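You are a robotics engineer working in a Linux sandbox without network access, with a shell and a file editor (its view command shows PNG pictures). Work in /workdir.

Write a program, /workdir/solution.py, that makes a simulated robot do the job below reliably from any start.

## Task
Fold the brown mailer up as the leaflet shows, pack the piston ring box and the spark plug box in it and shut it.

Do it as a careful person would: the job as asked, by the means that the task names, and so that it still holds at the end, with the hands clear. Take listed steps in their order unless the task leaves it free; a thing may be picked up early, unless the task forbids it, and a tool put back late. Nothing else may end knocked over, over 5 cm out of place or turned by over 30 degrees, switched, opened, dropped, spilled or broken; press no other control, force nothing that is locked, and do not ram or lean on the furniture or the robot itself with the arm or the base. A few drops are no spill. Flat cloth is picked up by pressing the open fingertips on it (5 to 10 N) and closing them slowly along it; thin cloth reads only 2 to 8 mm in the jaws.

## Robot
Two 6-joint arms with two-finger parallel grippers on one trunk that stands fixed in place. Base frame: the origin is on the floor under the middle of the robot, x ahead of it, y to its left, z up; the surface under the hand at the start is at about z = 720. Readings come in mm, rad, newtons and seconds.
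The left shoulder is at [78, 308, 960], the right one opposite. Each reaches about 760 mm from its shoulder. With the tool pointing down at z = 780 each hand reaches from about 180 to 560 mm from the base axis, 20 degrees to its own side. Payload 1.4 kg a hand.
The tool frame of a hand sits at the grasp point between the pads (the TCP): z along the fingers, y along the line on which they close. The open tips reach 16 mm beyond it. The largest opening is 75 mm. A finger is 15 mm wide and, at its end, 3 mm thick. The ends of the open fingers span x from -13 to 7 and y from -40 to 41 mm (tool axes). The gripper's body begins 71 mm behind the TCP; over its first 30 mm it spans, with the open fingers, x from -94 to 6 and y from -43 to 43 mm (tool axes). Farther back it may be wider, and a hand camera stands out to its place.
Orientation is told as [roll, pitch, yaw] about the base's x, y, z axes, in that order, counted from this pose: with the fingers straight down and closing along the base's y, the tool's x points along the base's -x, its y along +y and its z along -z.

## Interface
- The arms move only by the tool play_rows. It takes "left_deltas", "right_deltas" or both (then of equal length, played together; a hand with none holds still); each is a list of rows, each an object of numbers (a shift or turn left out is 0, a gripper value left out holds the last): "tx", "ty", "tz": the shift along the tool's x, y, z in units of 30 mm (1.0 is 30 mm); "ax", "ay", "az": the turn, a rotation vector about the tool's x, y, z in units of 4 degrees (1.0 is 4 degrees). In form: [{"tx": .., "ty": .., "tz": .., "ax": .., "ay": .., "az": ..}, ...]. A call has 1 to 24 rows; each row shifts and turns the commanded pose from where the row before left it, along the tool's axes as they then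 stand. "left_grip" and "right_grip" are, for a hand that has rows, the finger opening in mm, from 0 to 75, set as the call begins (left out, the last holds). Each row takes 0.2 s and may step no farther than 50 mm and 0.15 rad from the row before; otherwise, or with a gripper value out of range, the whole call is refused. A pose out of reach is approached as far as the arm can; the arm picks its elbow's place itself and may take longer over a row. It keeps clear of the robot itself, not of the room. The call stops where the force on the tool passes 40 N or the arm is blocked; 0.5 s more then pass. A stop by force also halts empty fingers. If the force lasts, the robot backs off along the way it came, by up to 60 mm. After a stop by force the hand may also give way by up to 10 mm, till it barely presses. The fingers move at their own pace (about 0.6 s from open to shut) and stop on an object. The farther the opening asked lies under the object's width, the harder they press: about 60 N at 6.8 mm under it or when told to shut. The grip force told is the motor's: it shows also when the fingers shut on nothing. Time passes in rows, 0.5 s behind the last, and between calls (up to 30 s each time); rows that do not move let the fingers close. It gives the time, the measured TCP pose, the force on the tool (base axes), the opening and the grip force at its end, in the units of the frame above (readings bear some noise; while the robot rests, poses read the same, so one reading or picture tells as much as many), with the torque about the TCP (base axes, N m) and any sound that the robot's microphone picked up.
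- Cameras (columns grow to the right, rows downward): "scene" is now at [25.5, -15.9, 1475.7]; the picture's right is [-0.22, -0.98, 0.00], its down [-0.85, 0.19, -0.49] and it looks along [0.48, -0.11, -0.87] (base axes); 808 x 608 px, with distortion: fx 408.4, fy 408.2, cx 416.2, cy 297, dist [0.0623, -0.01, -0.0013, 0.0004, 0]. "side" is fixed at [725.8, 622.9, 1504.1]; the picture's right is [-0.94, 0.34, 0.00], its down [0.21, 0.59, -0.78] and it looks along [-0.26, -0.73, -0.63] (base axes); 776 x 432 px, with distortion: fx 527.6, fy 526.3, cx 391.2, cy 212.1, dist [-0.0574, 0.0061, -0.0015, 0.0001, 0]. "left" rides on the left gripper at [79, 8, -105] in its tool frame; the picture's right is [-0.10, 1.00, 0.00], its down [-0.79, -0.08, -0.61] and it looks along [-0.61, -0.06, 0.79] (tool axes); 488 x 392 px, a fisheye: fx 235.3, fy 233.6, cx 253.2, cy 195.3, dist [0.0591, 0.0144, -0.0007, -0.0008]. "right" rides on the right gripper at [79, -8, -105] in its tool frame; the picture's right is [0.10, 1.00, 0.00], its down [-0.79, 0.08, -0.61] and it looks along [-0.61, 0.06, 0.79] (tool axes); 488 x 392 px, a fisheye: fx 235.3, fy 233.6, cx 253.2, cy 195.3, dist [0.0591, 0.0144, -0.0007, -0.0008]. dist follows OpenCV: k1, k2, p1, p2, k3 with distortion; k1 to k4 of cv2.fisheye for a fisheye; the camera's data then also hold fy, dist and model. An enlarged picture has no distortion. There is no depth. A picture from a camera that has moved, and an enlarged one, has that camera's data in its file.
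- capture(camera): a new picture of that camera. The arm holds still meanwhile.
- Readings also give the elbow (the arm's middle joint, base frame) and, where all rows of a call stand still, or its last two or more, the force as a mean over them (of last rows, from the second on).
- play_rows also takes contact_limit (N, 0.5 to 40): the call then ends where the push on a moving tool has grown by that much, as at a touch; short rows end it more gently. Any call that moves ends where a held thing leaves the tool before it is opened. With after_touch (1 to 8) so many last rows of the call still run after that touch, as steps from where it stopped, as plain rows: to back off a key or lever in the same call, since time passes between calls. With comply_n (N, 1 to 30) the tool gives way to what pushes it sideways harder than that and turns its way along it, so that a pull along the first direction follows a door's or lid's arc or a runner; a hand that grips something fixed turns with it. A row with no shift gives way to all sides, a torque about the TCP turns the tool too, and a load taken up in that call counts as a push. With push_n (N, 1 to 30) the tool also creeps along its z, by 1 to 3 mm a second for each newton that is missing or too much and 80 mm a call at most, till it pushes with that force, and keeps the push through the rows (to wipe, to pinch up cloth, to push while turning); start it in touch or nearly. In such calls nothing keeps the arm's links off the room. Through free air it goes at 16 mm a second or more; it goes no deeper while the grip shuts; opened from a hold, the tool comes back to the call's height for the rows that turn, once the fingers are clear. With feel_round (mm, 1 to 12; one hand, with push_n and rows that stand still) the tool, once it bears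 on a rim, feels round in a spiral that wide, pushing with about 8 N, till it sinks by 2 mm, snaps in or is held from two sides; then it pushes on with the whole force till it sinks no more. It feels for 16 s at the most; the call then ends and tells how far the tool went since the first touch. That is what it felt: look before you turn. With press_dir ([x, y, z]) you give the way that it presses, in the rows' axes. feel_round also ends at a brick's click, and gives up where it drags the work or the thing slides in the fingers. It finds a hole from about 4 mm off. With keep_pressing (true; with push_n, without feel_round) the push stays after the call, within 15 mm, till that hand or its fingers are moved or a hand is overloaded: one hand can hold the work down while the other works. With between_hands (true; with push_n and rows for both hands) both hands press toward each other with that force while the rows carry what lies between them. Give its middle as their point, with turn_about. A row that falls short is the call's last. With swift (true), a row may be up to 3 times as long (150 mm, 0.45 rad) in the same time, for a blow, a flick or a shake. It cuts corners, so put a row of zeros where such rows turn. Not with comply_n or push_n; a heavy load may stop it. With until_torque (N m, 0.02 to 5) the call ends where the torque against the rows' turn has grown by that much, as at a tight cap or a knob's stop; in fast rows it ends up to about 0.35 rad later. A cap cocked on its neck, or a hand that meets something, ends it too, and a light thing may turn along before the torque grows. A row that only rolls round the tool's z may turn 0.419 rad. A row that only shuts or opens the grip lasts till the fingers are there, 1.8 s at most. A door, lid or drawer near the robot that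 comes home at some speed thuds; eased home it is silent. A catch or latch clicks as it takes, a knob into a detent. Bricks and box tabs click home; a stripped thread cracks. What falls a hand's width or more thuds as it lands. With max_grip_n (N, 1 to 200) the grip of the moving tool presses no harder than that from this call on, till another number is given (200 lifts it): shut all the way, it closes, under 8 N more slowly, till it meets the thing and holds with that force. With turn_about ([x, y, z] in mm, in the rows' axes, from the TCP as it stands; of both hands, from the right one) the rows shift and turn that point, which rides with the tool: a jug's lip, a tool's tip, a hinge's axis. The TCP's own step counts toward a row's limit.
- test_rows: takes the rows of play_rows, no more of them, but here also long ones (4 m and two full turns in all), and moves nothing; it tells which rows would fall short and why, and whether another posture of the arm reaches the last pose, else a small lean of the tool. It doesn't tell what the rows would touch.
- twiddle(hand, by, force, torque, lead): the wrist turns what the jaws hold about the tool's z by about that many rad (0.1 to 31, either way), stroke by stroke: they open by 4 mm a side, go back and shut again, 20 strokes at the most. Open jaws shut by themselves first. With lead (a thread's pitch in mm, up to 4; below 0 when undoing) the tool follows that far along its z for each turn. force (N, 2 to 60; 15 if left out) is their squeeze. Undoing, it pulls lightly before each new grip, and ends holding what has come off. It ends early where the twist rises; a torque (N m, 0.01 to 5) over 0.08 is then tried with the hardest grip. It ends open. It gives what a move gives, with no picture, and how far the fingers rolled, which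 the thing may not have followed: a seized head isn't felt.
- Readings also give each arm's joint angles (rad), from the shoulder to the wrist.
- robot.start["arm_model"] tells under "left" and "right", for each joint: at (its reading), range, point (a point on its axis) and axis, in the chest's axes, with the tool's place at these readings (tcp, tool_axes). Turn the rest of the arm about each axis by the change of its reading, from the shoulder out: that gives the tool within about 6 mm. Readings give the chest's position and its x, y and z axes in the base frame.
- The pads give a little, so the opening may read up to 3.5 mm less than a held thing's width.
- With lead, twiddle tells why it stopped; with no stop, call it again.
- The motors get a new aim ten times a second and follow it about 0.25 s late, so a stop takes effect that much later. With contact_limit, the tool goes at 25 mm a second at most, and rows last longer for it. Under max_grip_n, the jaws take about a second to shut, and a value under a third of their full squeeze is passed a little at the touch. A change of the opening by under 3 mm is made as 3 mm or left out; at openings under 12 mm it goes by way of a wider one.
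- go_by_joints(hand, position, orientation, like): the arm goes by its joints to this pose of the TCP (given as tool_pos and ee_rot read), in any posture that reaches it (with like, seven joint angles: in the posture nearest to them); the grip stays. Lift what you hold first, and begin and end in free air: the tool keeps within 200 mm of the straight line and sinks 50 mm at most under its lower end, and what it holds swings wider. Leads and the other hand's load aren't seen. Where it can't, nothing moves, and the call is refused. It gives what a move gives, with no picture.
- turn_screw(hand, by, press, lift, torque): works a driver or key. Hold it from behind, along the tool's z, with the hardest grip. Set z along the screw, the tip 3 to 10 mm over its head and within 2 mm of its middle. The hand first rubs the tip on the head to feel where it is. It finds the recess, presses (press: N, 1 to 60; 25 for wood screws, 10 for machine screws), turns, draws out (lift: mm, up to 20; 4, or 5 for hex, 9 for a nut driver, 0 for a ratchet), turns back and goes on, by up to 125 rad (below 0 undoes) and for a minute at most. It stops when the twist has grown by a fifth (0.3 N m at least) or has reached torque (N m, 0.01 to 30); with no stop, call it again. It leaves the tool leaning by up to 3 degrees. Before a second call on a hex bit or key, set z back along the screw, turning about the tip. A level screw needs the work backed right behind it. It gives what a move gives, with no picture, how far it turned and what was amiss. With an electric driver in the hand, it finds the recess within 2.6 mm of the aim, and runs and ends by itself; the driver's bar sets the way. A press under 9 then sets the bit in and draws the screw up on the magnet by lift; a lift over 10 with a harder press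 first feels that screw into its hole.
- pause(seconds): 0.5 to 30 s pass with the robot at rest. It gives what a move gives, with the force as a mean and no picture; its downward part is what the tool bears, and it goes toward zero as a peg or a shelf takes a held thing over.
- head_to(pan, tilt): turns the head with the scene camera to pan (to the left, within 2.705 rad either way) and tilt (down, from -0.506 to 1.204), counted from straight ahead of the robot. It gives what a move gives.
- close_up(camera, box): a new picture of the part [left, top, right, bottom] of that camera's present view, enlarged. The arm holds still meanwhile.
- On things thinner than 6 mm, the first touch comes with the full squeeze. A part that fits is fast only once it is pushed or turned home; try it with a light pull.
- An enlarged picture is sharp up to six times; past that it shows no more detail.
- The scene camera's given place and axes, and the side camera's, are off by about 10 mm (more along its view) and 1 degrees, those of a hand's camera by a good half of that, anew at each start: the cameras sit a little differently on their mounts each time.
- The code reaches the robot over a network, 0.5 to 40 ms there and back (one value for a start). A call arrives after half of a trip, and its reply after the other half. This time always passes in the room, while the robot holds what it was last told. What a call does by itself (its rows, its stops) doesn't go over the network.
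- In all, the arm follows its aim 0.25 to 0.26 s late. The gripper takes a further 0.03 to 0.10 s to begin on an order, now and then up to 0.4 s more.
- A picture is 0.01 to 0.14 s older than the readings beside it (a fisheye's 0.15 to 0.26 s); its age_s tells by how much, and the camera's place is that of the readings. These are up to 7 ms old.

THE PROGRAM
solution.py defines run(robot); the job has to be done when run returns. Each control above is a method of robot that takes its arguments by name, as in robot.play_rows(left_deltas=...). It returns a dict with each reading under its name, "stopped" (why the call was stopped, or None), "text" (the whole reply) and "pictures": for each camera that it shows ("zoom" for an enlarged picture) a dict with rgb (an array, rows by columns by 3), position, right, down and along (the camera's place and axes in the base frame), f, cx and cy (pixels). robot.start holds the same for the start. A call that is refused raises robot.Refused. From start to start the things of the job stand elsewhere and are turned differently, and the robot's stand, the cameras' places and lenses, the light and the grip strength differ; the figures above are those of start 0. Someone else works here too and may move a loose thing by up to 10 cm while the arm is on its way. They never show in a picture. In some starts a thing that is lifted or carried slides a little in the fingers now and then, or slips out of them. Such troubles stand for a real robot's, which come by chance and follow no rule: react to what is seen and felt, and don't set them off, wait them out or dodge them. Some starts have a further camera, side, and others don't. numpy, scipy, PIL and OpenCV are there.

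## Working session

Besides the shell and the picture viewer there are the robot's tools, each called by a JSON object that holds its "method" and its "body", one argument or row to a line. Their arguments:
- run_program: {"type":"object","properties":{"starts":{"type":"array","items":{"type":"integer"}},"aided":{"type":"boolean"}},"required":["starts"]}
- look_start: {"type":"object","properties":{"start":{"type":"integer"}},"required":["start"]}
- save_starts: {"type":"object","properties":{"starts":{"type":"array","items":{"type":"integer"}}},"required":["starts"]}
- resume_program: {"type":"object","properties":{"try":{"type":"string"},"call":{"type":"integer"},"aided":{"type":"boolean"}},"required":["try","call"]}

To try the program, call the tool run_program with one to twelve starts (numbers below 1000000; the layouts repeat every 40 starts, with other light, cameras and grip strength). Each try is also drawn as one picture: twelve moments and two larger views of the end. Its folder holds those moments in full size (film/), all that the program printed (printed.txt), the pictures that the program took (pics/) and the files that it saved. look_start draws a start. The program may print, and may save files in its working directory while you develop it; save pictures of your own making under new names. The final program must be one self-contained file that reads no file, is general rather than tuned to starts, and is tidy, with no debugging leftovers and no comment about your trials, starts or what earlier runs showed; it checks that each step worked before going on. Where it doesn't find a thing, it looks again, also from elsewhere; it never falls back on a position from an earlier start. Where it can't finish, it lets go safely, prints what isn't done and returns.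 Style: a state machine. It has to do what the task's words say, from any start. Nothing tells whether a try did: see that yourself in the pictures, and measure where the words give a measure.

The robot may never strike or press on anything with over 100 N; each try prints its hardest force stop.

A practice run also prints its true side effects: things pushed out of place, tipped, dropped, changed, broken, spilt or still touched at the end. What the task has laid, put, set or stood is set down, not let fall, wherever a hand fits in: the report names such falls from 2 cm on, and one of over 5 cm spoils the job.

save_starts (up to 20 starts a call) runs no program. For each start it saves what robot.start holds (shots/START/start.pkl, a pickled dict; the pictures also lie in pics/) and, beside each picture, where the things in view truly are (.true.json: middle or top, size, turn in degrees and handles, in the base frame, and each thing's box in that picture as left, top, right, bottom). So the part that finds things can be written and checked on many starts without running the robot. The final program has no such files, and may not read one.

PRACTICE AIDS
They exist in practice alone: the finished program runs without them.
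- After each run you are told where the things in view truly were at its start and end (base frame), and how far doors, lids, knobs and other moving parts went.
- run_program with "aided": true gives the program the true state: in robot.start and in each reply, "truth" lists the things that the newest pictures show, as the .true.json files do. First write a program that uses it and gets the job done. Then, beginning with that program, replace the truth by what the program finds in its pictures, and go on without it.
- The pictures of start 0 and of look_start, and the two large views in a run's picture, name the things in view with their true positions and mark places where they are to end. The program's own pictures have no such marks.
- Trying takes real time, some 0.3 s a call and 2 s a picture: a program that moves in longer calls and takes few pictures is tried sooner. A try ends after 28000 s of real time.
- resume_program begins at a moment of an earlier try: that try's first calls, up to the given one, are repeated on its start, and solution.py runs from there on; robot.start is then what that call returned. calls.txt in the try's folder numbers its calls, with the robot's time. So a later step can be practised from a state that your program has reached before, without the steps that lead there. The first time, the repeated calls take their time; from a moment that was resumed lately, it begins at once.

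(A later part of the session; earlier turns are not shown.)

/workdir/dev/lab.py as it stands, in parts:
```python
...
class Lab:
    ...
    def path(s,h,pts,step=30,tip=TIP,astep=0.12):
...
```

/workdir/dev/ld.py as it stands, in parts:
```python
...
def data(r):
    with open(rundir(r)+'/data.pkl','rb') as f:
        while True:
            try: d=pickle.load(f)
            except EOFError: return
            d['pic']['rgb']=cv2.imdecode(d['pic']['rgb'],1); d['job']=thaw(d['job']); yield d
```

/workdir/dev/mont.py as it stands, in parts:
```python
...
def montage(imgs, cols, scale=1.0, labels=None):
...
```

```bash
cd /workdir; cat dev/wrap.py dev/build.py dev/dry.py dev/ld.py dev/exp.py dev/addstate.py dev/see.py
```

```text
import sys,os,pickle,glob,time,types,json
sys.path.insert(0,'/workdir/dev')
import lab as OLD
np.set_printoptions(precision=1,suppress=True,linewidth=200)
LONG={v:k for k,v in OLD.SHORT.items()}
class Tap:
    "counts calls, keeps truth, saves pictures with their context"
    def __init__(s,robot,n=0): s.r=robot; s.start=robot.start; s.n=n; s.fresh={}; s.job=None; s.last=robot.start
    def __getattr__(s,name):
        def f(**kw):
            s.n+=1; r=getattr(s.r,name)(**kw)
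            for l in r['text'].split('\n'):
                if any(w in l for w in('sound','heard','out of reach','click','thud')): print(f'   [{s.n}] TEXT',l[:200])
            if r.get('stopped'): print(f'   [{s.n}] STOP',r['stopped'])
            if 'left_tool_pos' in r: s.last=r
            if name=='play_rows' and s.job:
              for a in [a for a in s.job.arms.values() if a.name+'_deltas' in kw]:
                a.read(r); A=s.job.mailer.axes if s.job.mailer else np.eye(3); o=s.job.mailer.centre if s.job.mailer else 0
                with open('log.txt','a') as fh: print(f"[{s.n}] {a.name[0]} n{len(kw[a.name+'_deltas'])} goal",(a.goal.point-o)@A,'ff',a.goal.force@A,'miss',a.miss()@A,'rot',np.degrees(turn_vector(a.goal.axes@a.spot().axes.T))@A,'F',np.array(r[a.name+'_ft_force'])@A,'g',a.gap,'| lead',np.degrees(a.lead),'lack',np.degrees(a.wanted-a.joints()),file=fh)
            if r.get('pictures') and name in('capture','close_up'):
                s.fresh={t['name']:t for t in r.get('truth',[])}
                for k,c in r['pictures'].items():
                    j=s.job; c=dict(c); c['rgb']=cv2.imencode('.png',c['rgb'])[1]
                    with open('data.pkl','ab') as fh: pickle.dump(dict(n=s.n,name=name,kw=kw,pic=c,truth=s.fresh,state=j.state,job=freeze(j)),fh)
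            return r
        return f
class P(pickle.Pickler):
    def persistent_id(s,o):
        if isinstance(o,Tap): return 'tap'
        if isinstance(o,type) and globals().get(o.__name__) is o and o.__module__==Tap.__module__: return 'C'+o.__name__
def freeze(o):
    import io,copyreg
    def enc(x,memo):
        if id(x) in memo: return memo[id(x)]
        if isinstance(x,Tap): return None
        if type(x).__module__==Tap.__module__:
            d=memo[id(x)]={'__class':type(x).__name__}; d.update({k:enc(v,memo) for k,v in vars(x).items()}); return d
        if type(x) is dict: return {k:enc(v,memo) for k,v in x.items()}
        if type(x) in(list,tuple): return type(x)(enc(v,memo) for v in x)
        return x
    return pickle.dumps(enc(o,{}))
def thaw(b):
    def dec(x,memo):
        if id(x) in memo: return memo[id(x)]
        if type(x) is dict and '__class' in x:
            o=memo[id(x)]=object.__new__(globals()[x['__class']]); o.__dict__.update({k:dec(v,memo) for k,v in x.items() if k!='__class'}); return o
        if type(x) is dict: return {k:dec(v,memo) for k,v in x.items()}
        if type(x) in(list,tuple): return type(x)(dec(v,memo) for v in x)
        return x
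    return dec(pickle.loads(b),{})
def angles_text(A): return ' '.join(f"{OLD.SHORT[k]}={v:.0f}" for k,v in A.items() if abs(v)>1.5)
class Aided(Job):
    def take(s):
        T=s.robot.fresh; m=T.get('brown mailer')
        if m:
            if s.mailer is None: s.mailer=Mailer(None,0)
            s.mailer.centre=vec(*m['centre'][:2],720); s.mailer.yaw=m['yaw']
        for k in NAMES[1:]:
            if 'brown mailer '+k in T and s.mailer: s.mailer.angles[k]=T['brown mailer '+k]['now']
        for p in s.parcels:
            if p.name in T: p.centre=vec(*T[p.name]['centre']); p.yaw=T[p.name]['yaw']
        return f"box {m['centre'][0]:.0f},{m['centre'][1]:.0f},{m['centre'][2]-721:.0f} {m['yaw']:.0f} t{m['tilt']} | " if m else ''
    def survey(s):
        s.mount={a.name:OLD.fit_mount(OLD.into(s.robot.start['pictures'][a.name],*a.reading))[0] for a in s.arms.values()}
        for a in s.arms.values(): s.go_by_joints(a,rest_spot(a.name))
        s.call('head_to',pan=-0.05,tilt=1.05); s.cam={k:v for k,v in s.call('capture',camera='scene')['pictures']['scene'].items() if k!='rgb'}; s.take()
        s.edge=(heading(-45),float(OPTS.get('e',170))/2**.5)
    def look(s,*a,tag='',**k):
        u=OLD.project(s.cam,s.mailer.to_base(vec(0,30,40)))[0]; h=100
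        r=s.call('close_up',camera='scene',box=[int(u[0]-h*1.33),int(u[1]-h),int(u[0]+h*1.33),int(u[1]+h)]); t=s.take()
        cv2.imwrite(f'v{s.robot.n:03d}_{tag or s.state}_scene.jpg',r['pictures']['zoom']['rgb'][...,::-1])
        print(f'[{s.robot.n}] LOOK {tag}',t+angles_text(s.mailer.angles))
    def peek(s,tag=''):
        if 'side' not in getattr(s,'nocam',()):
            if not hasattr(s,'sidecam'): s.sidecam={k:v for k,v in s.call('capture',camera='side')['pictures']['side'].items() if k!='rgb'}
            u=OLD.project(s.sidecam,s.mailer.to_base(vec(0,30,50)))[0]; h=75
            r=s.call('close_up',camera='side',box=[int(u[0]-h*1.33),int(u[1]-h),int(u[0]+h*1.33),int(u[1]+h)]); s.take()
            cv2.imwrite(f'v{s.robot.n:03d}_{tag or s.state}_side.jpg',r['pictures']['zoom']['rgb'][...,::-1])
    def look_at_parcels(s,*a,**k): s.call('capture',camera='scene'); s.take()
    def sight(s,arm,*a,**k):
        h=arm.name; cam=s.call('capture',camera=h)['pictures'][h]; t=s.take(); m=s.mailer; ang={OLD.SHORT[k]:v for k,v in m.angles.items()}
        c=OLD.into(cam,*arm.reading); c=OLD.moved(c,s.mount[h],c['position']); q=arm.joints(); pt,Rt=links(h,q)[:2]
        w=OLD.into(OLD.into(c,-Rt.T@pt,Rt.T),m.centre,m.axes); occ=np.zeros(cam['rgb'].shape[:2],np.uint8)
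        for sg in (1,-1):
            Q=np.array([(6,0,16),(-6,0,16),(6,3,16),(6,24,-48),(6,0,-68),(-75,0,-60),(6,24,-68)])+[0,arm.gap/2,0]
            cv2.fillConvexPoly(occ,cv2.convexHull(OLD.project(c,Q*[1,sg,1]).astype(np.int32)),1)
        occ[315:]=1; occ=cv2.dilate(occ,np.ones((7,7),np.uint8)); o=s.other(arm)
        S=arm_balls(o.name,o.joints(),o.gap); C=m.from_base(S[:,:3]); v=C-w['position']; D=np.linalg.norm(v,axis=1)
        for u,r,ok in zip(OLD.project(w,C),(S[:,3]+5)/D*w['f'],v@w['along']>0.2*D):
            if ok: cv2.circle(occ,tuple(u.astype(int)),int(r),1,-1)
        first=not arm.offset.any()
        w1,info=OLD.fit_camera(w,ang,reach=(30,20,12,8,5,3,3) if first else (12,8,5,3,3),sig=(8,.06) if first else (3,.015),occ=occ)
        Rb=np.c_[w1['right'],w1['down'],w1['along']]@np.c_[c['right'],c['down'],c['along']].T; pb=w1['position']-Rb@c['position']; old=arm.spot(arm.goal.tip).point
        if info['inl']>40: arm.offset=arm.offset+solve(h,m.to_base(pb),m.axes@Rb)[0]-q
        cv2.imwrite(f'v{s.robot.n:03d}_{s.state}_{h}.jpg',OLD.overlay(w1,ang))
        print(f'[{s.robot.n}] SIGHT',h[0],'corr',(arm.spot(arm.goal.tip).point-old)@m.axes,'inl',info['inl'],'/',info['n'])
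def tell(s,arm,tag=''):
    m=s.mailer; print(f'   [{s.robot.n}] {tag} {arm.name[0]} goal',m.from_base(arm.goal.point),'miss',arm.miss()@m.axes,'F',np.array(s.robot.last[arm.name+'_ft_force'])@m.axes,'gap',arm.gap)
Job.tell=tell
exec(open('/workdir/dev/exp.py').read())
def run(robot):
    if OPTS['src']:
        src=glob.glob(f"/workdir/runs/{OPTS['src']}*")[0]; job=thaw(pickle.load(open(src+'/state.pkl','rb'))[OPTS['call']]); tap=job.robot=Tap(robot,OPTS['call'])
        if OPTS['state']: job.state=OPTS['state']
        if 'target' in OPTS: x,y,a=eval(OPTS['target']); job.target=Mailer(vec(x,y,720),a)
    else:
        tap=Tap(robot); job=(Aided if OPTS['mode']=='aid' else Job)(tap)
    tap.job=job; hist={}; step=type(job).step
    def logged(s):
        hist[tap.n]=freeze(s); pickle.dump(hist,open('state.pkl','wb'))
        if s.state==OPTS.get('stop'): print(f'== [{tap.n}] stop before',s.state); raise SystemExit
        s.patience=3 if s.state in('park','drag') else int(OPTS.get('patience',0))
        print(f'== [{tap.n}]',s.state); return step(s)
    type(job).step=logged
    try: job.run()
    except SystemExit: pass
def tipcam(s,arm,tag,h=30):
    c=getattr(s,'handcam',{}).get(arm.name)
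    if c is None:
        c=s.call('capture',camera=arm.name)['pictures'][arm.name]; c={k:v for k,v in OLD.into(c,*arm.reading).items() if k!='rgb'}; s.handcam={**getattr(s,'handcam',{}),arm.name:c}
    u=OLD.project(c,arm.goal.tip)[0]; r=s.call('close_up',camera=arm.name,box=[int(u[0]-h*1.25),int(u[1]-h),int(u[0]+h*1.25),int(u[1]+h)]); t=s.take()
    cv2.imwrite(f'v{s.robot.n:03d}_{tag}_tip.jpg',r['pictures']['zoom']['rgb'][...,::-1]); m=s.mailer
    print(f'[{s.robot.n}] {tag} at',m.from_base(arm.spot(arm.goal.tip).point),'ff',arm.goal.force@m.axes,'F',np.array(s.robot.last[arm.name+'_ft_force'])@m.axes,t,' '.join(f"{OLD.SHORT[k]}={v:.1f}" for k,v in m.angles.items() if abs(v)>.5))
Job.tipcam=tipcam
"""build.py [final | aid [TRY CALL [STATE]]] [-s STOPSTATE] : concatenates src into solution.py"""
import sys,glob,json
a=sys.argv[1:]; opts={}
while len(a)>1 and a[-2].startswith('--'): opts[a[-2][2:]]=a[-1]; a=a[:-2]
code=''.join(open(f).read() for f in sorted(glob.glob('/workdir/src/p*.py')))
open('/workdir/dev/sol.py','w').write(code)
if a and a[0]!='final':
    opts.update(mode=a[0],src=a[1] if len(a)>1 else None,call=int(a[2]) if len(a)>2 else None,state=a[3] if len(a)>3 else None)
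    code+=f"\nOPTS={opts!r}\n"+open('/workdir/dev/wrap.py').read()
if a: open('/workdir/solution.py','w').write(code)
"""dry.py : runs the resumed dev build against a perfect robot that sees nothing new; prints reach and clearance per call"""
import sys; sys.path.insert(0,'/workdir/dev')
src=open('/workdir/solution.py').read(); exec(src.replace('def run(','def run_('))
job=thaw(pickle.load(open(glob.glob(f"/workdir/runs/{OPTS['src']}*")[0]+'/state.pkl','rb'))[OPTS['call']])
if OPTS['state']: job.state=OPTS['state']
V='-v' in sys.argv
class Fake:
    n=OPTS['call']; last={h+'_ft_force':[0,0,0] for h in('left','right')}; gaps={a.name:a.gap for a in job.arms.values()}; pose={a.name:a.sent for a in job.arms.values()}
    def reply(s):
        r={'stopped':None,'text':''}
        for a in job.arms.values():
            q=a.wanted-a.bending(a.wanted,a.load); p,R=links(a.name,q)[:2]
            r.update({a.name+'_tool_pos':p,a.name+'_ee_rot':Rotation.from_matrix(R@POINTING_DOWN).as_euler('xyz'),a.name+'_finger_gap':s.gaps[a.name],a.name+'_ft_force':[0,0,0],a.name+'_grip_force':0})
        return r
    def play_rows(s,**kw):
        s.n+=1
        for a in job.arms.values():
            if a.name+'_grip' in kw: s.gaps[a.name]=kw[a.name+'_grip']
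            if a.name+'_deltas' not in kw: continue
            p,R=s.pose[a.name]; mg=tr=og=999; o=job.other(a); ob=arm_balls(o.name,solve(o.name,*s.pose[o.name])[0],s.gaps[o.name])
            for d in kw[a.name+'_deltas']:
                g=lambda k:d.get(k,0); p=p+R@vec(g('tx'),g('ty'),g('tz'))*30; R=R@turn(np.radians(vec(g('ax'),g('ay'),g('az'))*4))
                q,m=solve(a.name,p,R); b=arm_balls(a.name,q,s.gaps[a.name]); mg=min(mg,m); tr=min(tr,gap_to_trunk(b)); og=min(og,gap_between(b,ob))
            s.pose[a.name]=p,R; b=arm_balls(a.name,a.wanted,s.gaps[a.name]); z=(b[18:,2]-b[18:,3]).min()-720
            if V or mg<.1 or tr<10 or og<15 or z<8: print(f"  [{s.n}] {a.name[0]} n{len(kw[a.name+'_deltas'])} reach {mg:.2f} trunk {tr:.0f} other {og:.0f} z {z:.0f}",job.mailer.from_base(a.goal.point))
        return s.reply()
    def __getattr__(s,k): return lambda **kw: s.reply()
job.robot=Fake()
for k in('look','peek','sight','tipcam','look_at_parcels','tell'): setattr(type(job),k,lambda *a,**k:None)
if hasattr(Job,'crease'):
    c0,r0=Job.crease,Job.raise_wall
    def c1(s,side,hinge,panel,point,att,aim,goal,force): c0(s,side,hinge,panel,point,att,aim,goal,force); s.mailer.angles[hinge]=goal
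    def r1(s,w): r0(s,w); s.mailer.angles[w]=46; s.mailer.angles['left '+w[:-4]+'ear']=15
    Job.crease,Job.raise_wall=c1,r1
    sl=Job.slide
    def s1(s,p): sl(s,p); s.mailer.centre,s.mailer.yaw=s.target.centre,s.target.yaw
    Job.slide=s1
t=time.time()
while job.state not in('done',OPTS.get('stop')): print('==',job.state); job.state=job.step()
print('dry ok',job.robot.n-OPTS['call'],'calls',round(time.time()-t,1),'s')
import sys,glob; sys.path.insert(0,'/workdir/dev')
OPTS={}
exec(''.join(open(f).read() for f in sorted(glob.glob('/workdir/src/p*.py')))); exec(open('/workdir/dev/wrap.py').read().replace('def run(','def run_('))
def rundir(r): return sorted(glob.glob('/workdir/runs/*'))[-1] if r=='last' else glob.glob(f'/workdir/runs/{r}*')[0]
def data(r):
    with open(rundir(r)+'/data.pkl','rb') as f:
        while True:
            try: d=pickle.load(f)
            except EOFError: return
            d['pic']['rgb']=cv2.imdecode(d['pic']['rgb'],1); d['job']=thaw(d['job']); yield d
def exp(self):
    arm,wall,side=self.arms[LEFT],"back wall",LEFT
    self.pinning=RIGHT
    path=[self.ear_hold(wall,side,a,np.interp(a,[50,100],[12,3]),38*min(1,a/85)) for a in steps(100,52,8)]
    self.work(arm,path,pace=8); self.look(tag='back')
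    self.set_grip(arm,22); self.work(arm,[self.ear_hold(wall,side,52,14,8,depth=62)]); self.look(tag='free')
    self.pin(RIGHT,Spot(vec(170,0,CARD),lean(180,25,0)),75,20)
    def sp(b,f=1):
        p,E=on_panel(wall,{wall:b},-52,50.5+172,-4)
        tilt=np.interp(b,[20,90,170],[55,68,25]); to=np.interp(b,[20,60,170],[35,25,0]); p[2]=max(p[2],6)
        return Spot(p,lean(to,tilt,np.interp(b,[120,170],[to+270,230])),f*E[:,2])
    self.mailer.angles[wall]=51; b0=41
    self.travel(arm,self.mailer.placed(sp(b0,0).shifted(vec(-45,0,15))),grip=0); self.sight(arm)
    self.work(arm,[sp(b0,0)]); self.look(tag='entered'); b=b0
    for top in (90,105,120,135,155,180):
        self.work(arm,[sp(a) for a in steps(b,top,5)],pace=14); b=top; self.look(tag=f'at{top}'); self.tell(arm)
    self.peek()
    self.work(arm,[sp(a,0) for a in steps(180,70,8)],pace=20); self.look(tag='rest'); self.peek()
    return 'done'
Job.exp=exp
import sys; sys.path.insert(0,'/workdir/dev')
from ld import *
run,n=sys.argv[1],int(sys.argv[2]); D=rundir(run); H=pickle.load(open(D+'/state.pkl','rb'))
for d in data(run):
    if d['n']==n: H[n]=freeze(d['job']); pickle.dump(H,open(D+'/state.pkl','wb')); print('ok',d['state'])
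import sys,glob,os; sys.path.insert(0,'/workdir/dev')
from mont import *
run=sorted(glob.glob('/workdir/runs/*'))[-1] if sys.argv[1]=='last' else glob.glob(f'/workdir/runs/{sys.argv[1]}*')[0]
pat=sys.argv[2] if len(sys.argv)>2 else ''
F=[f for f in sorted(glob.glob(run+'/v*.jpg')) if any(p in os.path.basename(f) for p in pat.split(','))]
if len(sys.argv)>4: F=eval('F['+sys.argv[4]+']')
cols=int(sys.argv[3]) if len(sys.argv)>3 else 3
imgs=[cv2.imread(f) for f in F]
imgs=[cv2.resize(i,(640,int(640*i.shape[0]/i.shape[1])),interpolation=cv2.INTER_AREA) for i in imgs]
imgs=[(255*(i/255.)**0.7).astype(np.uint8) for i in imgs]
M=montage(imgs,cols,1,[os.path.basename(f)[1:-4] for f in F])
k=min(1,1600/M.shape[1],1300/M.shape[0])
cv2.imwrite('/workdir/view/a.png',cv2.resize(M,None,fx=k,fy=k,interpolation=cv2.INTER_AREA)); print(run,len(F))
```

```bash
cd /workdir; cat dev/base.py dev/model.py dev/mount.py; cat dev/opt.py dev/chk.py
```

```text
import numpy as np, cv2, json, time, pickle, os
from scipy.spatial.transform import Rotation as Rot
R0=np.diag([-1.,1,-1])
def rpy2R(r): return Rot.from_euler('xyz',r).as_matrix()@R0
def R2rpy(R): return Rot.from_matrix(R@R0).as_euler('xyz')
def rv(v): return Rot.from_rotvec(v).as_matrix()
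def logR(R): return Rot.from_matrix(R).as_rotvec()
def pose(r,h): return np.array(r[h+'_tool_pos'],float), rpy2R(r[h+'_ee_rot'])
def row(p0,Ra,p1,Rb):
    t=Ra.T@(p1-p0)/30; a=np.degrees(logR(Ra.T@Rb))/4
    return dict(tx=float(t[0]),ty=float(t[1]),tz=float(t[2]),ax=float(a[0]),ay=float(a[1]),az=float(a[2]))
def line(p0,Ra,p1,Rb,step=30,astep=0.12,n=None):
    w=logR(Ra.T@Rb)
    if n is None: n=max(1,int(np.ceil(max(np.linalg.norm(p1-p0)/step,np.linalg.norm(w)/astep))))
    return [(p0+(p1-p0)*k/n,Ra@rv(w*k/n)) for k in range(1,n+1)]
np.set_printoptions(precision=1,suppress=True,linewidth=200)
SIDE={'left':1,'right':-1}
LO=np.array([-2.583,-1.536,0.26,-1.536,0.035,-2.059]); HI=np.array([3.019,2.059,3.054,1.536,3.107,2.059])
UPPER,FORE,FORE_A=264.,np.hypot(245,60),np.arctan2(60,245)
def Rz(a): c,s=np.cos(a),np.sin(a); return np.array([[c,-s,0],[s,c,0],[0,0,1.]])
def Ry(a): c,s=np.cos(a),np.sin(a); return np.array([[c,0,s],[0,1.,0],[-s,0,c]])
def Rx(a): c,s=np.cos(a),np.sin(a); return np.array([[1.,0,0],[0,c,-s],[0,s,c]])
RT=np.array([[0,0,1.],[0,1,0],[-1,0,0]])
def fk(h,q,full=False):
    g=-SIDE[h]; A=Rz(g*q[0]); b=np.array([60,300.*SIDE[h],960])
    sh=b+A@[20,0,0]; B=A@Ry(q[1]); el=sh+B@[0,0,264]; C=B@Ry(q[2]-np.pi/2); j4=el+C@[245,0,60]
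    D=C@Ry(q[3]); w=j4+D@[74,0,0]; E=D@Rz(-g*(q[4]-np.pi/2)); F=E@Rx(g*q[5]); p=w+F@[166.3,0,-44]
    if full: return p,F@RT,np.array([b,sh,el,j4,w,w]),np.array([[0,0,g],A[:,1],A[:,1],A[:,1],-g*D[:,2],g*E[:,0]])
    return p,F@RT
def ik(h,p,R):
    g=-SIDE[h]; F=R@RT.T; w=p-F@[166.3,0,-44]-np.array([60,300.*SIDE[h],960])
    a=np.arctan2(w[1],w[0]); A=Rz(a); x=A.T@F[:,0]
    lat=np.arcsin(np.clip(x[1],-1,1)); pitch=np.arctan2(-x[2],x[0])
    D=A@Ry(pitch); j=A.T@(w-D@[74,0,0])-[20,0,0]; d=np.hypot(j[0],j[2])
    c=(d*d-UPPER**2-FORE**2)/(2*UPPER*FORE); bend=np.arccos(np.clip(c,-1,1))
    q2=np.arctan2(j[0],j[2])-np.arctan2(FORE*np.sin(bend),UPPER+FORE*np.cos(bend)); q3=bend+FORE_A
    M=(D@Rz(lat)).T@F
    q=np.array([g*a,q2,q3,pitch-(q2+q3-np.pi/2),np.pi/2-g*lat,g*np.arctan2(M[2,1],M[1,1])])
    return q, min((q-LO).min(),(HI-q).min(),(UPPER+FORE-6-d)/100)
def joints(r,h): return np.array(r[h+'_joint angles'])[[0,1,3,4,5,6]]
def project(cam,P):
    X=(np.atleast_2d(P)-cam['position'])@np.array([cam['right'],cam['down'],cam['along']]).T
    x=X[:,:2]/X[:,2:]; f=np.array([cam['f'],cam.get('fy',cam['f'])]); k=cam.get('dist')
    if k is not None:
        if cam['model']=='fisheye':
            r=np.hypot(X[:,0],X[:,1])+1e-9; t=np.arctan2(r,X[:,2]); x=X[:,:2]*(t*(1+k[0]*t**2+k[1]*t**4+k[2]*t**6+k[3]*t**8)/r)[:,None]
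        else:
            r2=(x**2).sum(1); a,b=x[:,0],x[:,1]; m=1+k[0]*r2+k[1]*r2**2+k[4]*r2**3
            x=np.c_[a*m+2*k[2]*a*b+k[3]*(r2+2*a*a),b*m+k[2]*(r2+2*b*b)+2*k[3]*a*b]
    return x*f+[cam['cx'],cam['cy']]
def loadpic(path):
    c=json.load(open(path+'.json')); c={k:(np.array(v) if isinstance(v,list) else v) for k,v in c.items()}
    c['rgb']=cv2.imread(path+'.png')[...,::-1].copy(); return c
from base import *
CARD=2.8
def both_sides(half): return half+[(-x,y) for x,y in half[::-1]]
def flipped(P,sx,sy): return [(sx*x,sy*y) for x,y in P]
def _panels():
    ear=[(82.4,53.8),(124.5,53.8),(128.4,57.7),(128.4,91.3),(104,106.2),(82.4,107.4)]
    wing=[(74.4,112.1),(85,114.2),(95,119.3),(105,128),(115,140),(124.2,153.8),(124.2,183.6),(74.4,201)]
    P={'floor':(None,(0,0),(1,0),both_sides([(85.7,-50.5),(85.7,50.5)])),
       'F':('floor',(0,-50.5),(-1,0),both_sides([(3.3,-99),(8.5,-102.8),(11,-109.4),(82.4,-109.4),(82.4,-50.5)])),
       'B':('floor',(0,50.5),(1,0),both_sides([(82.4,50.5),(82.4,109.3)])),
       'lid':('B',(0,109.3),(1,0),both_sides([(74.4,109.3),(74.4,207)])),
       'tf':('lid',(0,207),(1,0),both_sides([(69.9,207),(69.9,238.6),(68.1,247.1),(63.4,254.1),(56.3,258.9),(48,260.6)]))}
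    for n,s in (('l',-1),('r',1)):
        ax=(0,-s)
        P[n+'fe']=('F',(82.4*s,-80),ax,flipped(ear,s,-1)); P[n+'be']=('B',(82.4*s,80),ax,flipped(ear,s,1))
        P[n+'o']=('floor',(85.7*s,0),ax,flipped([(85.7,-50.5),(90,-52),(144.7,-52),(144.7,52),(90,52),(85.7,50.5)],s,1))
        P[n+'t']=(n+'o',(144.7*s,0),ax,flipped([(144.7,-47.8),(151.6,-47.8),(151.6,47.8),(144.7,47.8)],s,1))
        P[n+'i']=(n+'t',(151.6*s,0),ax,flipped([(151.6,-47.8),(207.8,-44.8),(207.8,44.8),(151.6,47.8)],s,1))
        P[n+'w']=('lid',(74.4*s,156),ax,flipped(wing,s,1))
    return P
PANELS=_panels(); NAMES=list(PANELS)
def inside(poly,Q):
    a=poly; b=np.roll(poly,-1,0); x,y=Q[:,:1],Q[:,1:2]
    with np.errstate(divide='ignore',invalid='ignore'):
        return (((a[:,1]>y)!=(b[:,1]>y))&(x<a[:,0]+(y-a[:,1])*(b[:,0]-a[:,0])/(b[:,1]-a[:,1]))).sum(1)%2==1
POLY={n:np.array(p[3],float) for n,p in PANELS.items()}
def frames(ang):
    "panel -> (R,t): flat coordinates (mid plane z=0) to box frame (z=0 on the bench)"
    T={}
    for n,(par,pt,ax,_) in PANELS.items():
        if par is None: T[n]=(np.eye(3),np.array([0,0,CARD/2])); continue
        R=rv(np.radians(ang.get(n,0))*np.array([*ax,0.])); c=np.array([*pt,0.]); Rp,tp=T[par]
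        T[n]=(Rp@R,Rp@(c-R@c)+tp)
    return T
def _rim(step=4):
    out=[]
    loops=[(n,P,1) for n,P in POLY.items()]+[('floor',np.array([(76.3*s,-11),(80.7*s,-11),(80.7*s,11),(76.3*s,11)]),-1) for s in (-1,1)]
    for li,(n,P,sg) in enumerate(loops):
        area=np.sign(np.sum(P[:,0]*np.roll(P[:,1],-1)-P[:,1]*np.roll(P[:,0],-1)))*sg
        for e,(a,b) in enumerate(zip(P,np.roll(P,-1,0))):
            L=np.linalg.norm(b-a); d=(b-a)/L; nrm=area*np.array([d[1],-d[0]]); k=max(1,int(L/step))
            for t in (np.arange(k)+.5)/k:
                p=a+(b-a)*t
                if sg>0 and any(inside(Q,(p+nrm*.3)[None])[0] for m,Q in POLY.items() if m!=n): continue
                if n[-1]=='i' and abs(p[1])<12: continue
                out.append((NAMES.index(n),*p,*nrm,li*100+e))
    return np.array(out)
RIM=_rim()
def rim_points(ang,eye):
    T=frames(ang); P=np.zeros((len(RIM),3)); N=P.copy(); U=P.copy()
    for i,n in enumerate(NAMES):
        m=RIM[:,0]==i; R,t=T[n]; p=RIM[m,1:3]@R[:,:2].T+t
        up=R[:,2]*np.sign((eye-t)@R[:,2])
        P[m]=p+up*CARD/2; N[m]=RIM[m,3:5]@R[:,:2].T; U[m]=up
    return P,N,U,T
def hidden(P,own,eye,T):
    hid=np.zeros(len(P),bool)
    for i,n in enumerate(NAMES):
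        R,t=T[n]; a=(P-t)@R; e=(eye-t)@R
        m=(a[:,2]*e[2]<0)&(own!=i)
        if m.any():
            k=a[m,2:]/(a[m,2:]-e[2]); hid[m]|=inside(POLY[n],a[m,:2]+k*(e[:2]-a[m,:2]))
    return hid
def moved(cam,d,about):
    "camera turned by d[3:] about a point and shifted by d[:3]"
    R=rv(d[3:]); c=dict(cam); c['position']=R@(cam['position']-about)+about+d[:3]
    for k in ('right','down','along'): c[k]=R@cam[k]
    return c
def into(cam,o,B):
    c=dict(cam); c['position']=B.T@(cam['position']-o)
    for k in ('right','down','along'): c[k]=B.T@cam[k]
    return c
def brown(rgb,blur=0.8):
    f=cv2.GaussianBlur(rgb.astype(np.float32),(0,0),blur); return f[...,0]-f[...,2]
def sample(img,u):
    return cv2.remap(img,u[...,0].astype(np.float32),u[...,1].astype(np.float32),cv2.INTER_LINEAR,borderMode=cv2.BORDER_CONSTANT,borderValue=0)
def fit_camera(cam,ang={},reach=(30,20,12,8,5,3,3),sig=(10,0.05),occ=None):
    "cam is given in the box frame; returns it corrected so that the mailer's rim lies on the picture's edges"
    img=brown(cam['rgb']); grey=cam['rgb'].astype(np.float32).max(2); H,Wd=img.shape; d=np.zeros(6); c0=cam; about=cam['position']+cam['along']*150
    prior=np.diag([1/sig[0]]*3+[1/sig[1]]*3)
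    for rr in reach:
        cam=moved(c0,d,about); eye=cam['position']; P,N,U,T=rim_points(ang,eye)
        u=project(cam,P); tg=project(cam,P+np.cross(N,U)*.1)-u; n=np.c_[tg[:,1],-tg[:,0]]; n/=np.linalg.norm(n,axis=1)[:,None]+1e-12
        n*=np.sign(((project(cam,P+N*.1)-u)*n).sum(1))[:,None]
        v=eye-P; v/=np.linalg.norm(v,axis=1)[:,None]
        ok=(u[:,0]>3)&(u[:,0]<Wd-3)&(u[:,1]>3)&(u[:,1]<H-3)&(v@cam['along']<-0.3)&((v*U).sum(1)>0.2)&~hidden(P,RIM[:,0],eye,T)
        if occ is not None: ok&=sample(occ.astype(np.float32),u[None])[0]<0.5
        s=np.arange(-rr-2,rr+2.1,.5); pr=sample(img,u[ok,None]+n[ok,None]*s[None,:,None])
        g=pr[:,:-4]-pr[:,4:]; s=s[2:-2]; level=np.percentile(pr,80)
        sc=g*np.exp(-.5*(s/rr)**2*.7); k=np.clip(sc.argmax(1),1,len(s)-2); i=np.arange(len(k))
        a,b,c=g[i,k-1],g[i,k],g[i,k+1]; off=s[k]+.25*np.clip((a-c)/np.minimum(a-2*b+c,-1e-6),-2,2)
        good=b>0.15*level; idx=np.where(ok)[0][good]; tgt=(u[idx]*n[idx]).sum(1)+off[good]
        for it in range(4):
            f=lambda dd:(project(moved(c0,dd,about),P[idx])*n[idx]).sum(1)-tgt
            r=f(d); J=np.array([(f(d+e*h)-r)/h for e,h in zip(np.eye(6),[.1]*3+[1e-3]*3)]).T
            sg=max(0.5,rr/5); w=1/(1+(r/sg)**2)/sg**2/6
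            d=d-np.linalg.solve(J.T@(J*w[:,None])+prior**2,J.T@(w*r)+prior**2@d)
    cam=moved(c0,d,about); r=f(d)
    return cam,dict(idx=idx,r=r,n=int(ok.sum()),inl=int((abs(r)<1.2).sum()),u=project(cam,P[idx]),nrm=n[idx],d=d,scale=np.linalg.norm(project(cam,P[idx]+N[idx])-project(cam,P[idx]),axis=1))
def overlay(cam,ang={},k=1.5):
    im=cv2.resize((255*(cam['rgb'][...,::-1]/255.)**.7).astype(np.uint8),None,fx=k,fy=k,interpolation=cv2.INTER_CUBIC)
    P,N,U,T=rim_points(ang,cam['position']); h=hidden(P,RIM[:,0],cam['position'],T)
    for u in project(cam,P[~h]):
        if np.abs(u).max()<3000: cv2.circle(im,tuple(((u+.5)*k*8-4).astype(int)),10,(0,255,0),-1,cv2.LINE_AA,3)
    return im
from model import *
SHAPE=np.array([2.57,4.66,7.55,15.1,22.6,-5.5,-19.0,-28.8,-38.8,-45.8])
ZO=np.array([15.5,4,-12,-30,-48.]); ZI=np.array([15.5,0,-15,-30,-40.])
def finger_edges(shape,half=38.2):
    P=[];Tn=[];W=[]
    for sg in (1,-1):
        outer=np.c_[np.full(5,6.),half+shape[:5],ZO][::-1]; inner=np.c_[shape[5:],np.full(5,half),ZI]
        L=np.vstack([outer,[[6,half,15.5]],inner])*[1,sg,1]
        for k,(a,b) in enumerate(zip(L,L[1:])):
            n=(6,6,6,5,2,3,6,6,6,3)[k]; t=(np.arange(n)+.5)/n if k!=4 else np.array([.4,.6])
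            P.append(a+(b-a)*t[:,None]); Tn.append(np.tile((b-a)/np.linalg.norm(b-a)*sg,(n,1)))
    return np.vstack(P),np.vstack(Tn)
ABOUT=None
def find(cam,img,shape,rr):
    P,Tn=finger_edges(shape); u=project(cam,P); tg=project(cam,P+Tn*.1)-u; n=np.c_[-tg[:,1],tg[:,0]]; n/=np.linalg.norm(n,axis=1)[:,None]
    s=np.arange(-rr-2,rr+2.1,.5); pr=sample(img,u[:,None]+n[:,None]*s[None,:,None]); g=(pr[:,4:]-pr[:,:-4]); s=s[2:-2]
    k=np.clip((g*np.exp(-.35*(s/rr)**2)).argmax(1),1,len(s)-2); i=np.arange(len(k)); a,b,c=g[i,k-1],g[i,k],g[i,k+1]
    off=s[k]+.25*np.clip((a-c)/np.minimum(a-2*b+c,-1e-6),-2,2)
    return n,(u*n).sum(1)+off,b>12
def fit_mount(c0,shape=SHAPE,reach=(14,10,6,4,2.5,2.5)):
    "c0 in tool frame"
    img=cv2.GaussianBlur(c0['rgb'].astype(np.float32).mean(2),(0,0),.7); d=np.zeros(6); about=c0['position']; prior=np.diag([1/4.]*3+[1/.008]*3); P,_=finger_edges(shape)
    for rr in reach:
        n,tgt,good=find(moved(c0,d,about),img,shape,rr)
        f=lambda dd:((project(moved(c0,dd,about),P)*n).sum(1)-tgt)[good]
        for it in range(4):
            r=f(d); J=np.array([(f(d+e*h)-r)/h for e,h in zip(np.eye(6),[.1]*3+[1e-3]*3)]).T
            sg=max(0.4,rr/5); w=1/(1+(r/sg)**2)/sg**2/3
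            d=d-np.linalg.solve(J.T@(J*w[:,None])+prior**2,J.T@(w*r)+prior**2@d)
    r=f(d); return d,dict(n=n,tgt=tgt,good=good,inl=int((abs(r)<.7).sum()),r=r)
def draw(c,shape,k=2.2):
    im=cv2.resize((255*(c['rgb'][...,::-1]/255.)**.5).astype(np.uint8),None,fx=k,fy=k,interpolation=cv2.INTER_CUBIC)
    for u in project(c,finger_edges(shape)[0]): cv2.circle(im,tuple(((u+.5)*k*8-4).astype(int)),9,(0,255,0),-1,cv2.LINE_AA,3)
    return im[int(150*k):int(330*k),int(70*k):int(430*k)]
if __name__=='__main__':
    from mont import montage
    from scipy.optimize import least_squares
    np.set_printoptions(precision=2)
    C=[]
    for s in range(30):
        r=pickle.load(open(f'/workdir/shots/{s}/start.pkl','rb'))
        for h in SIDE: C.append(into(r['pictures'][h],*pose(r,h)))
    shape=SHAPE.copy()
    for it in range(4):
        F=[fit_mount(c,shape) for c in C]; use=[i for i,(d,f) in enumerate(F) if f['inl']>45]
        # joint step, mounts eliminated
        A=np.eye(10)*1e-2; b=np.zeros(10); prior=np.diag([1/4.]*3+[1/.008]*3)
        for i in use:
            d,f=F[i]; c=C[i]; g=lambda x:((project(moved(c,x[:6],c['position']),finger_edges(x[6:])[0])*f['n']).sum(1)-f['tgt'])[f['good']]
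            x=np.r_[d,shape]; r=g(x); J=np.array([(g(x+e*h)-r)/h for e,h in zip(np.eye(16),[.1]*3+[1e-3]*3+[.1]*10)]).T
            w=1/(1+(r/.5)**2)/.25/3; H=J.T@(J*w[:,None]); gr=J.T@(w*r); H[:6,:6]+=prior**2; gr[:6]+=prior**2@d
            K=np.linalg.solve(H[:6,:6],np.c_[H[:6,6:],gr[:6]]); A+=H[6:,6:]-H[6:,:6]@K[:,:-1]; b+=gr[6:]-H[6:,:6]@K[:,-1]
        shape-=np.linalg.solve(A,b); D=np.array([F[i][0] for i in use])*[1,1,1,57.3,57.3,57.3]
        print(len(use),np.mean([F[i][1]['inl'] for i in use]),shape,D.mean(0),D.std(0))
    cv2.imwrite('/workdir/view/a.png',montage([draw(moved(C[i],F[i][0],C[i]['position']),shape) for i in use[:6]],2))
from chk import *
EDGES=[170,320,130,200]
def backgap(b,e):
    d=(b[:,0]-b[:,1]-e)/2**.5; h=b[:,2]-720
    return min((np.hypot(np.maximum(k-d,0),np.maximum(h-t,0))-b[:,3]).min() for k,t in BACK_OF_BENCH)
TIPS=[0,1,2,3,9,10,11,12]
def score(items,poses=(0,1,2,3),detail=False):
    "items: (angles, [(side,spot,gap,touch-names)...]); gives weighted least clearance"
    T=[]
    for k,(A,hands) in enumerate(items):
        for i in poses:
            B=[balls_in(s,sp,g,POSES[i]) for s,sp,g,_ in hands]
            for (s,sp,g,touch),(b,c,mg,j) in zip(hands,B):
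                w=f'#{k} {"L" if s<0 else "R"} p{i}'
                T+=[(mg*120,f'{w} reach{j} {mg:.2f}'),(gap_to_trunk(c),w+' trunk'),(1.5*backgap(b,EDGES[i]),w+' back')]
                if i==poses[0]:
                    T.append((2.5*((b[18:,2]-b[18:,3]).min()-720-3),w+' bench'))
                    M=replace(POSES[i],angles=A); g1=M.gaps_to(b); g2=M.gaps_to(np.delete(b,TIPS,0)); fr=panel_frames(A)
                    for n in g1:
                        if n in touch:
                            if touch[n]: T.append((3*(g2[n]+touch[n]),f'{w} {OLD.SHORT.get(n,n)}* {g2[n]:.0f}'))
                        elif fr[n][0][2,2]<.99: T.append((3*g1[n],f'{w} {OLD.SHORT[n]} {g1[n]:.0f}'))
            if len(B)==2: T.append((min(gap_between(B[0][0],B[1][0]),gap_between(B[0][1],B[1][1])),f'#{k} p{i} arms'))
    if detail:
        seen={}
        for v,t in sorted(T):
            key=tuple(t.split()[1::2]) if 'arms' not in t else 'arms'
            seen.setdefault(key,f'{v:.0f}:{t}')
        return list(seen.values())[:6]
    v=np.array([t[0] for t in T]); v=np.minimum(v,45); return v.min()-3*np.log(np.exp(-(v-v.min())/3).sum())/2
def search(f,x0,step,lo=None,hi=None,n=250,poses=(0,1,2,3),pull=0.):
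    rng=np.random.default_rng(1); x=x0=vec(*x0); step=vec(*step)
    g=lambda x:score(f(x),poses)-pull*abs((x-x0)/np.maximum(step,1e-6)).sum()
    best=g(x)
    for i in range(n):
        y=x+rng.normal(size=len(x))*step*rng.choice([.3,1,2])*(rng.random(len(x))<.5)
        if lo is not None: y=np.clip(y,lo,hi)
        r=g(y)
        if r>best: x,best=y,r
    print(x.round().astype(int).tolist(),score(f(x.round()),poses,True)); return x
def att(keys,x,a,side=LEFT):
    t,k,c=[np.interp(a,keys,x[i::3][:len(keys)]) for i in range(3)]
    return lean(t,k,c) if side==LEFT else lean(180-t,k,180-c)
def pinspot(x,force=16): return replace(standing(vec(x[0],x[1],CARD),lean(*x[2:5])),force=-force*Z)
from ld import *
POSES=[Mailer(vec(385,29,720),-110),Mailer(vec(388,-60,720),-110),Mailer(vec(400,0,720),-90),Mailer(vec(450,0,720),-90),Mailer(vec(400,-50,720),-125)]
def ang(**k): return {**dict.fromkeys(NAMES[1:],0.),**{LONG[a]:v for a,v in k.items()}}
POSES=[Mailer(vec(400,20,720),-90),Mailer(vec(400,-80,720),-90),Mailer(vec(400,45,720),-90),Mailer(vec(440,0,720),-90)]
def balls_in(side,spot,gap,m):
    "true and commanded balls, margin"
    name='left' if side<0 else 'right'; s=m.placed(spot); q,mg=solve(name,s.tcp,s.axes); P,A=links(name,q)[2:]
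    load=np.cross(A,(s.point-P)/1000)@s.force; qc=q+load*(FLEX+1/GAINS); mg=min(mg,(qc-LOW).min(),(HIGH-qc).min())
    lim=np.r_[qc-LOW,HIGH-qc]; return arm_balls(name,q,gap),arm_balls(name,qc,gap),mg,(lim.argmin()%6+1 if lim.min()<=mg+1e-9 else 'r')
def chk(tag,side,spot,gap,angles=None,other=None,poses=None):
    out=[]; poses=poses or POSES
    for m in poses:
        b,c,mg,j=balls_in(side,spot,gap,m); t=f"{mg:5.2f}({j}) t{gap_to_trunk(c):4.0f}"
        if other: ob,oc,*_=balls_in(-side,*other,m); t+=f" o{gap_between(b,ob):4.0f}{gap_between(c,oc):4.0f}"
        out.append(t)
    m=replace(poses[0],angles=angles or ang()); b=balls_in(side,spot,gap,m)[0]
    g=m.gaps_to(np.delete(b,[0,9],0)); near=' '.join(f"{OLD.SHORT.get(k,k)}:{v:.0f}" for k,v in sorted(g.items(),key=lambda kv:kv[1])[:3])
    print(f"{tag:14s}",' | '.join(out),'||',near,'z',f"{(b[18:,2]-b[18:,3]).min()-720:.0f}")
def best_pin(side,work,states,gap=75,xs=range(-60,61,15),ys=range(-30,31,15),bonus=lambda x,y:0,top=4,tilts=(20,35,48),cap=30,cams=range(150,391,15)):
    WB=[[np.vstack(x) for x in zip(*[balls_in(-side,s,g,m)[:2] for s,g in work])] for m in POSES]; res=[]
    for cam,tilt,d in product(cams,tilts,(0,-45,45,-90,90)):
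        if d and gap>10: continue
        ax=lean(cam+180+d,tilt,cam)
        for x,y in product(xs,ys):
            sp=Spot(vec(x,y,3),ax,-20*Z)
            b=balls_in(side,sp,gap,POSES[0])[0]; pg=min([99]+[v for a in states for k,v in replace(POSES[0],angles=a).gaps_to(b).items() if panel_frames(a)[k][0][2,2]<.99])
            if pg<3: continue
            og=99; mg=9
            for m,w in zip(POSES,WB):
                b,c,g,_=balls_in(side,sp,gap,m); og=min(og,gap_between(b,w[0]),gap_between(c,w[1]),gap_to_trunk(c)); mg=min(mg,g)
            res.append((min(pg*2.5,og,mg*100,cap)+bonus(x,y)-tilt/100,(x,y),'cam',cam,'tilt',tilt,'d',d,'panel',round(pg),'arm',round(og),'reach',round(mg,2)))
    for r in sorted(res,reverse=True)[:top]: print('   ',round(r[0],1),*r[1:])
def part(i): return 'tip' if i<18 and i%9<4 else 'fing' if i<18 else 'body' if i<27 else 'motor' if i<31 else 'stalk' if i<35 else 'cam' if i==35 else ('j5','j5','wrist','knuckle')[i-36] if i<40 else 'fore'
def why(tag,side,spot,gap,work,angles,m=None):
    m=m or POSES[0]; b,c,mg,j=balls_in(side,spot,gap,m); out=[]
    for s,g in work:
        for mine,o,t in zip((b,c),balls_in(-side,s,g,m),'tc'):
            G=np.linalg.norm(mine[:,None,:3]-o[None,:,:3],axis=2)-mine[:,None,3]-o[None,:,3]; i,k=np.unravel_index(G.argmin(),G.shape); out.append((round(G.min()),t,part(i),part(k),len(out)//2))
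    M=replace(m,angles=angles); P=sorted((round(v),OLD.SHORT[k],part(i)) for i in range(len(b)) for k,v in M.gaps_to(b[i:i+1]).items() if panel_frames(angles)[k][0][2,2]<.99)
    print(tag,f'{mg:.2f}',min(out),P[:3],'z',round((b[18:,2]-b[18:,3]).min()-720))
def search_pin(side,work,states,gap,x0,lo,hi,bonus=lambda x:0,force=16,n=500):
    WB=[[np.vstack(x) for x in zip(*[balls_in(-side,s,g,m)[:2] for s,g in work])] for m in POSES]; rng=np.random.default_rng(0)
    up=[[k for k,f in panel_frames(a).items() if f[0][2,2]<.99] for a in states]
    def f(x):
        sp=Spot(vec(x[0],x[1],3),lean(x[2],x[3],x[4]),-force*Z); b=balls_in(side,sp,gap,POSES[0])[0]; pg=99; og=99; mg=9
        for a,u in zip(states,up):
            g=replace(POSES[0],angles=a).gaps_to(b); pg=min([pg]+[g[k]+5*(k in('lid','tuck flap') or 'wing' in k) for k in u])
        for m,w in zip(POSES,WB):
            b,c,g,_=balls_in(side,sp,gap,m); og=min(og,gap_between(b,w[0]),gap_between(c,w[1]),gap_to_trunk(c)); mg=min(mg,g)
        return min(pg*3,og,mg*100,40)+bonus(x),round(pg),round(og),round(mg,2)
    x=vec(*x0); best=f(x)
    for i in range(n):
        y=np.clip(x+rng.normal(size=5)*[6,4,15,5,15]*rng.choice([.3,1,2]),lo,hi); r=f(y)
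        if r[0]>best[0]: x,best=y,r
    print('  x,y,toward,tilt,cam',x.round(),best)
```

```bash
cd /workdir; ls runs | tail -8; ls runs/047*/ | head -80 | tr '\n' ' '; cat > /tmp/l.py <<'E'
import sys; sys.path.insert(0,'/workdir/dev')
from ld import *
from mont import montage
I=[];T=[]
for d in data('047'):
    print(d['n'],d['name'],d['kw'].get('camera'),d['state'],d['pic']['rgb'].shape,end=' | ')
    if d['n'] in (92,105,120,152,178,190): I.append(d['pic']['rgb'][...,::-1].copy()); T.append(str(d['n']))
print({k:v for k,v in d['pic'].items() if k!='rgb'})
E
OMP_NUM_THREADS=1 python3 /tmp/l.py; cat dev/mont.py
```

```text
040_start5
041_start5
042_start5
043_start5
044_start5
045_start5
046_start5
047_start5
calls.txt data.pkl film film.png log.txt pics printed.txt solution.py state.pkl v038_drag_left.jpg v040_drag_right.jpg v055_drag_scene.jpg v057_drag_left.jpg v059_drag_right.jpg v074_drag_scene.jpg v077_back_wall_right.jpg v081_back_wall_left.jpg v090_back_wall_scene.jpg v092_back_wall_left.jpg v100_steered_scene.jpg v105_back_wall_scene.jpg v109_back_wall_right.jpg v113_back_wall_left.jpg v117_pushed_scene.jpg v120_back_wall_scene.jpg v125_front_wall_right.jpg v129_front_wall_left.jpg v137_front_wall_scene.jpg v139_front_wall_left.jpg v147_steered_scene.jpg v152_front_wall_scene.jpg v156_front_wall_right.jpg v160_front_wall_left.jpg v163_pushed_scene.jpg v166_front_wall_scene.jpg v171_left_ears_right.jpg v176_left_ears_left.jpg v179_pushed_scene.jpg v182_left_ears_scene.jpg v184_left_ears_left.jpg v187_pushed_scene.jpg v190_left_ears_scene.jpg v194_right_ears_left.jpg v200_right_ears_right.jpg v206_pushed_scene.jpg v209_right_ears_scene.jpg v211_right_ears_right.jpg v214_pushed_scene.jpg v217_right_ears_scene.jpg 38 capture left drag (392, 488, 3) | 40 capture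 right drag (392, 488, 3) | 55 close_up scene drag (609, 808, 3) | 57 capture left drag (392, 488, 3) | 59 capture right drag (392, 488, 3) | 74 close_up scene drag (609, 808, 3) | 77 capture right back_wall (392, 488, 3) | 81 capture left back_wall (392, 488, 3) | 90 close_up scene back_wall (609, 808, 3) | 92 capture left back_wall (392, 488, 3) | 100 close_up scene back_wall (609, 808, 3) | 105 close_up scene back_wall (609, 808, 3) | 109 capture right back_wall (392, 488, 3) | 113 capture left back_wall (392, 488, 3) | 117 close_up scene back_wall (609, 808, 3) | 120 close_up scene back_wall (609, 808, 3) | 125 capture right front_wall (392, 488, 3) | 129 capture left front_wall (392, 488, 3) | 137 close_up scene front_wall (609, 808, 3) | 139 capture left front_wall (392, 488, 3) | 147 close_up scene front_wall (609, 808, 3) | 152 close_up scene front_wall (609, 808, 3) | 156 capture right front_wall (392, 488, 3) | 160 capture left front_wall (392, 488, 3) | 163 close_up scene front_wall (609, 808, 3) | 166 close_up scene front_wall (609, 808, 3) | 171 capture right left_ears (392, 488, 3) | 176 capture left left_ears (392, 488, 3) | 179 close_up scene left_ears (609, 808, 3) | 182 close_up scene left_ears (609, 808, 3) | 184 capture left left_ears (392, 488, 3) | 187 close_up scene left_ears (609, 808, 3) | 190 close_up scene left_ears (609, 808, 3) | 194 capture left right_ears (392, 488, 3) | 200 capture right right_ears (392, 488, 3) | 206 close_up scene right_ears (609, 808, 3) | 209 close_up scene right_ears (609, 808, 3) | 211 capture right right_ears (392, 488, 3) | 214 close_up scene right_ears (609, 808, 3) | 217 close_up scene right_ears (609, 808, 3) | {'position': array([  27.4,   -3.8, 1476.2]), 'right': array([-0., -1., -0.]), 'down': array([-0.9,  0.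 , -0.5]), 'along': array([ 0.5, -0. , -0.9]), 'f': 955.2, 'cx': 446.2, 'cy': 298.1, 'age_s': 0.037}
import sys, cv2, numpy as np, pickle
def montage(imgs, cols, scale=1.0, labels=None):
    h=max(i.shape[0] for i in imgs); w=max(i.shape[1] for i in imgs)
    rows=(len(imgs)+cols-1)//cols
    M=np.zeros((rows*h,cols*w,3),np.uint8)
    for k,i in enumerate(imgs):
        i=i.copy()
        if labels: cv2.putText(i,str(labels[k]),(5,25),cv2.FONT_HERSHEY_SIMPLEX,0.9,(0,255,255),2)
        M[(k//cols)*h:(k//cols)*h+i.shape[0],(k%cols)*w:(k%cols)*w+i.shape[1]]=i
    if scale!=1: M=cv2.resize(M,None,fx=scale,fy=scale,interpolation=cv2.INTER_AREA if scale<1 else cv2.INTER_CUBIC)
    return M
```

```bash
cd /workdir; cat > /tmp/l.py <<'E'
import sys; sys.path.insert(0,'/workdir/dev')
from ld import *
from mont import montage
I=[];T=[];J=[];U=[]
for d in data('047'):
    if d['n'] in (74,120,190,217): I.append(d['pic']['rgb'][...,::-1].copy()); T.append(str(d['n']))
    if d['n'] in (81,113,139,160,176,184,194,200,211): J.append(d['pic']['rgb'][...,::-1].copy()); U.append(str(d['n']))
cv2.imwrite('/workdir/view/a.png',montage(I,2,1,T)); cv2.imwrite('/workdir/view/b.png',montage(J,3,1.05,U))
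E
OMP_NUM_THREADS=1 python3 /tmp/l.py
```

```text
(no output)
```

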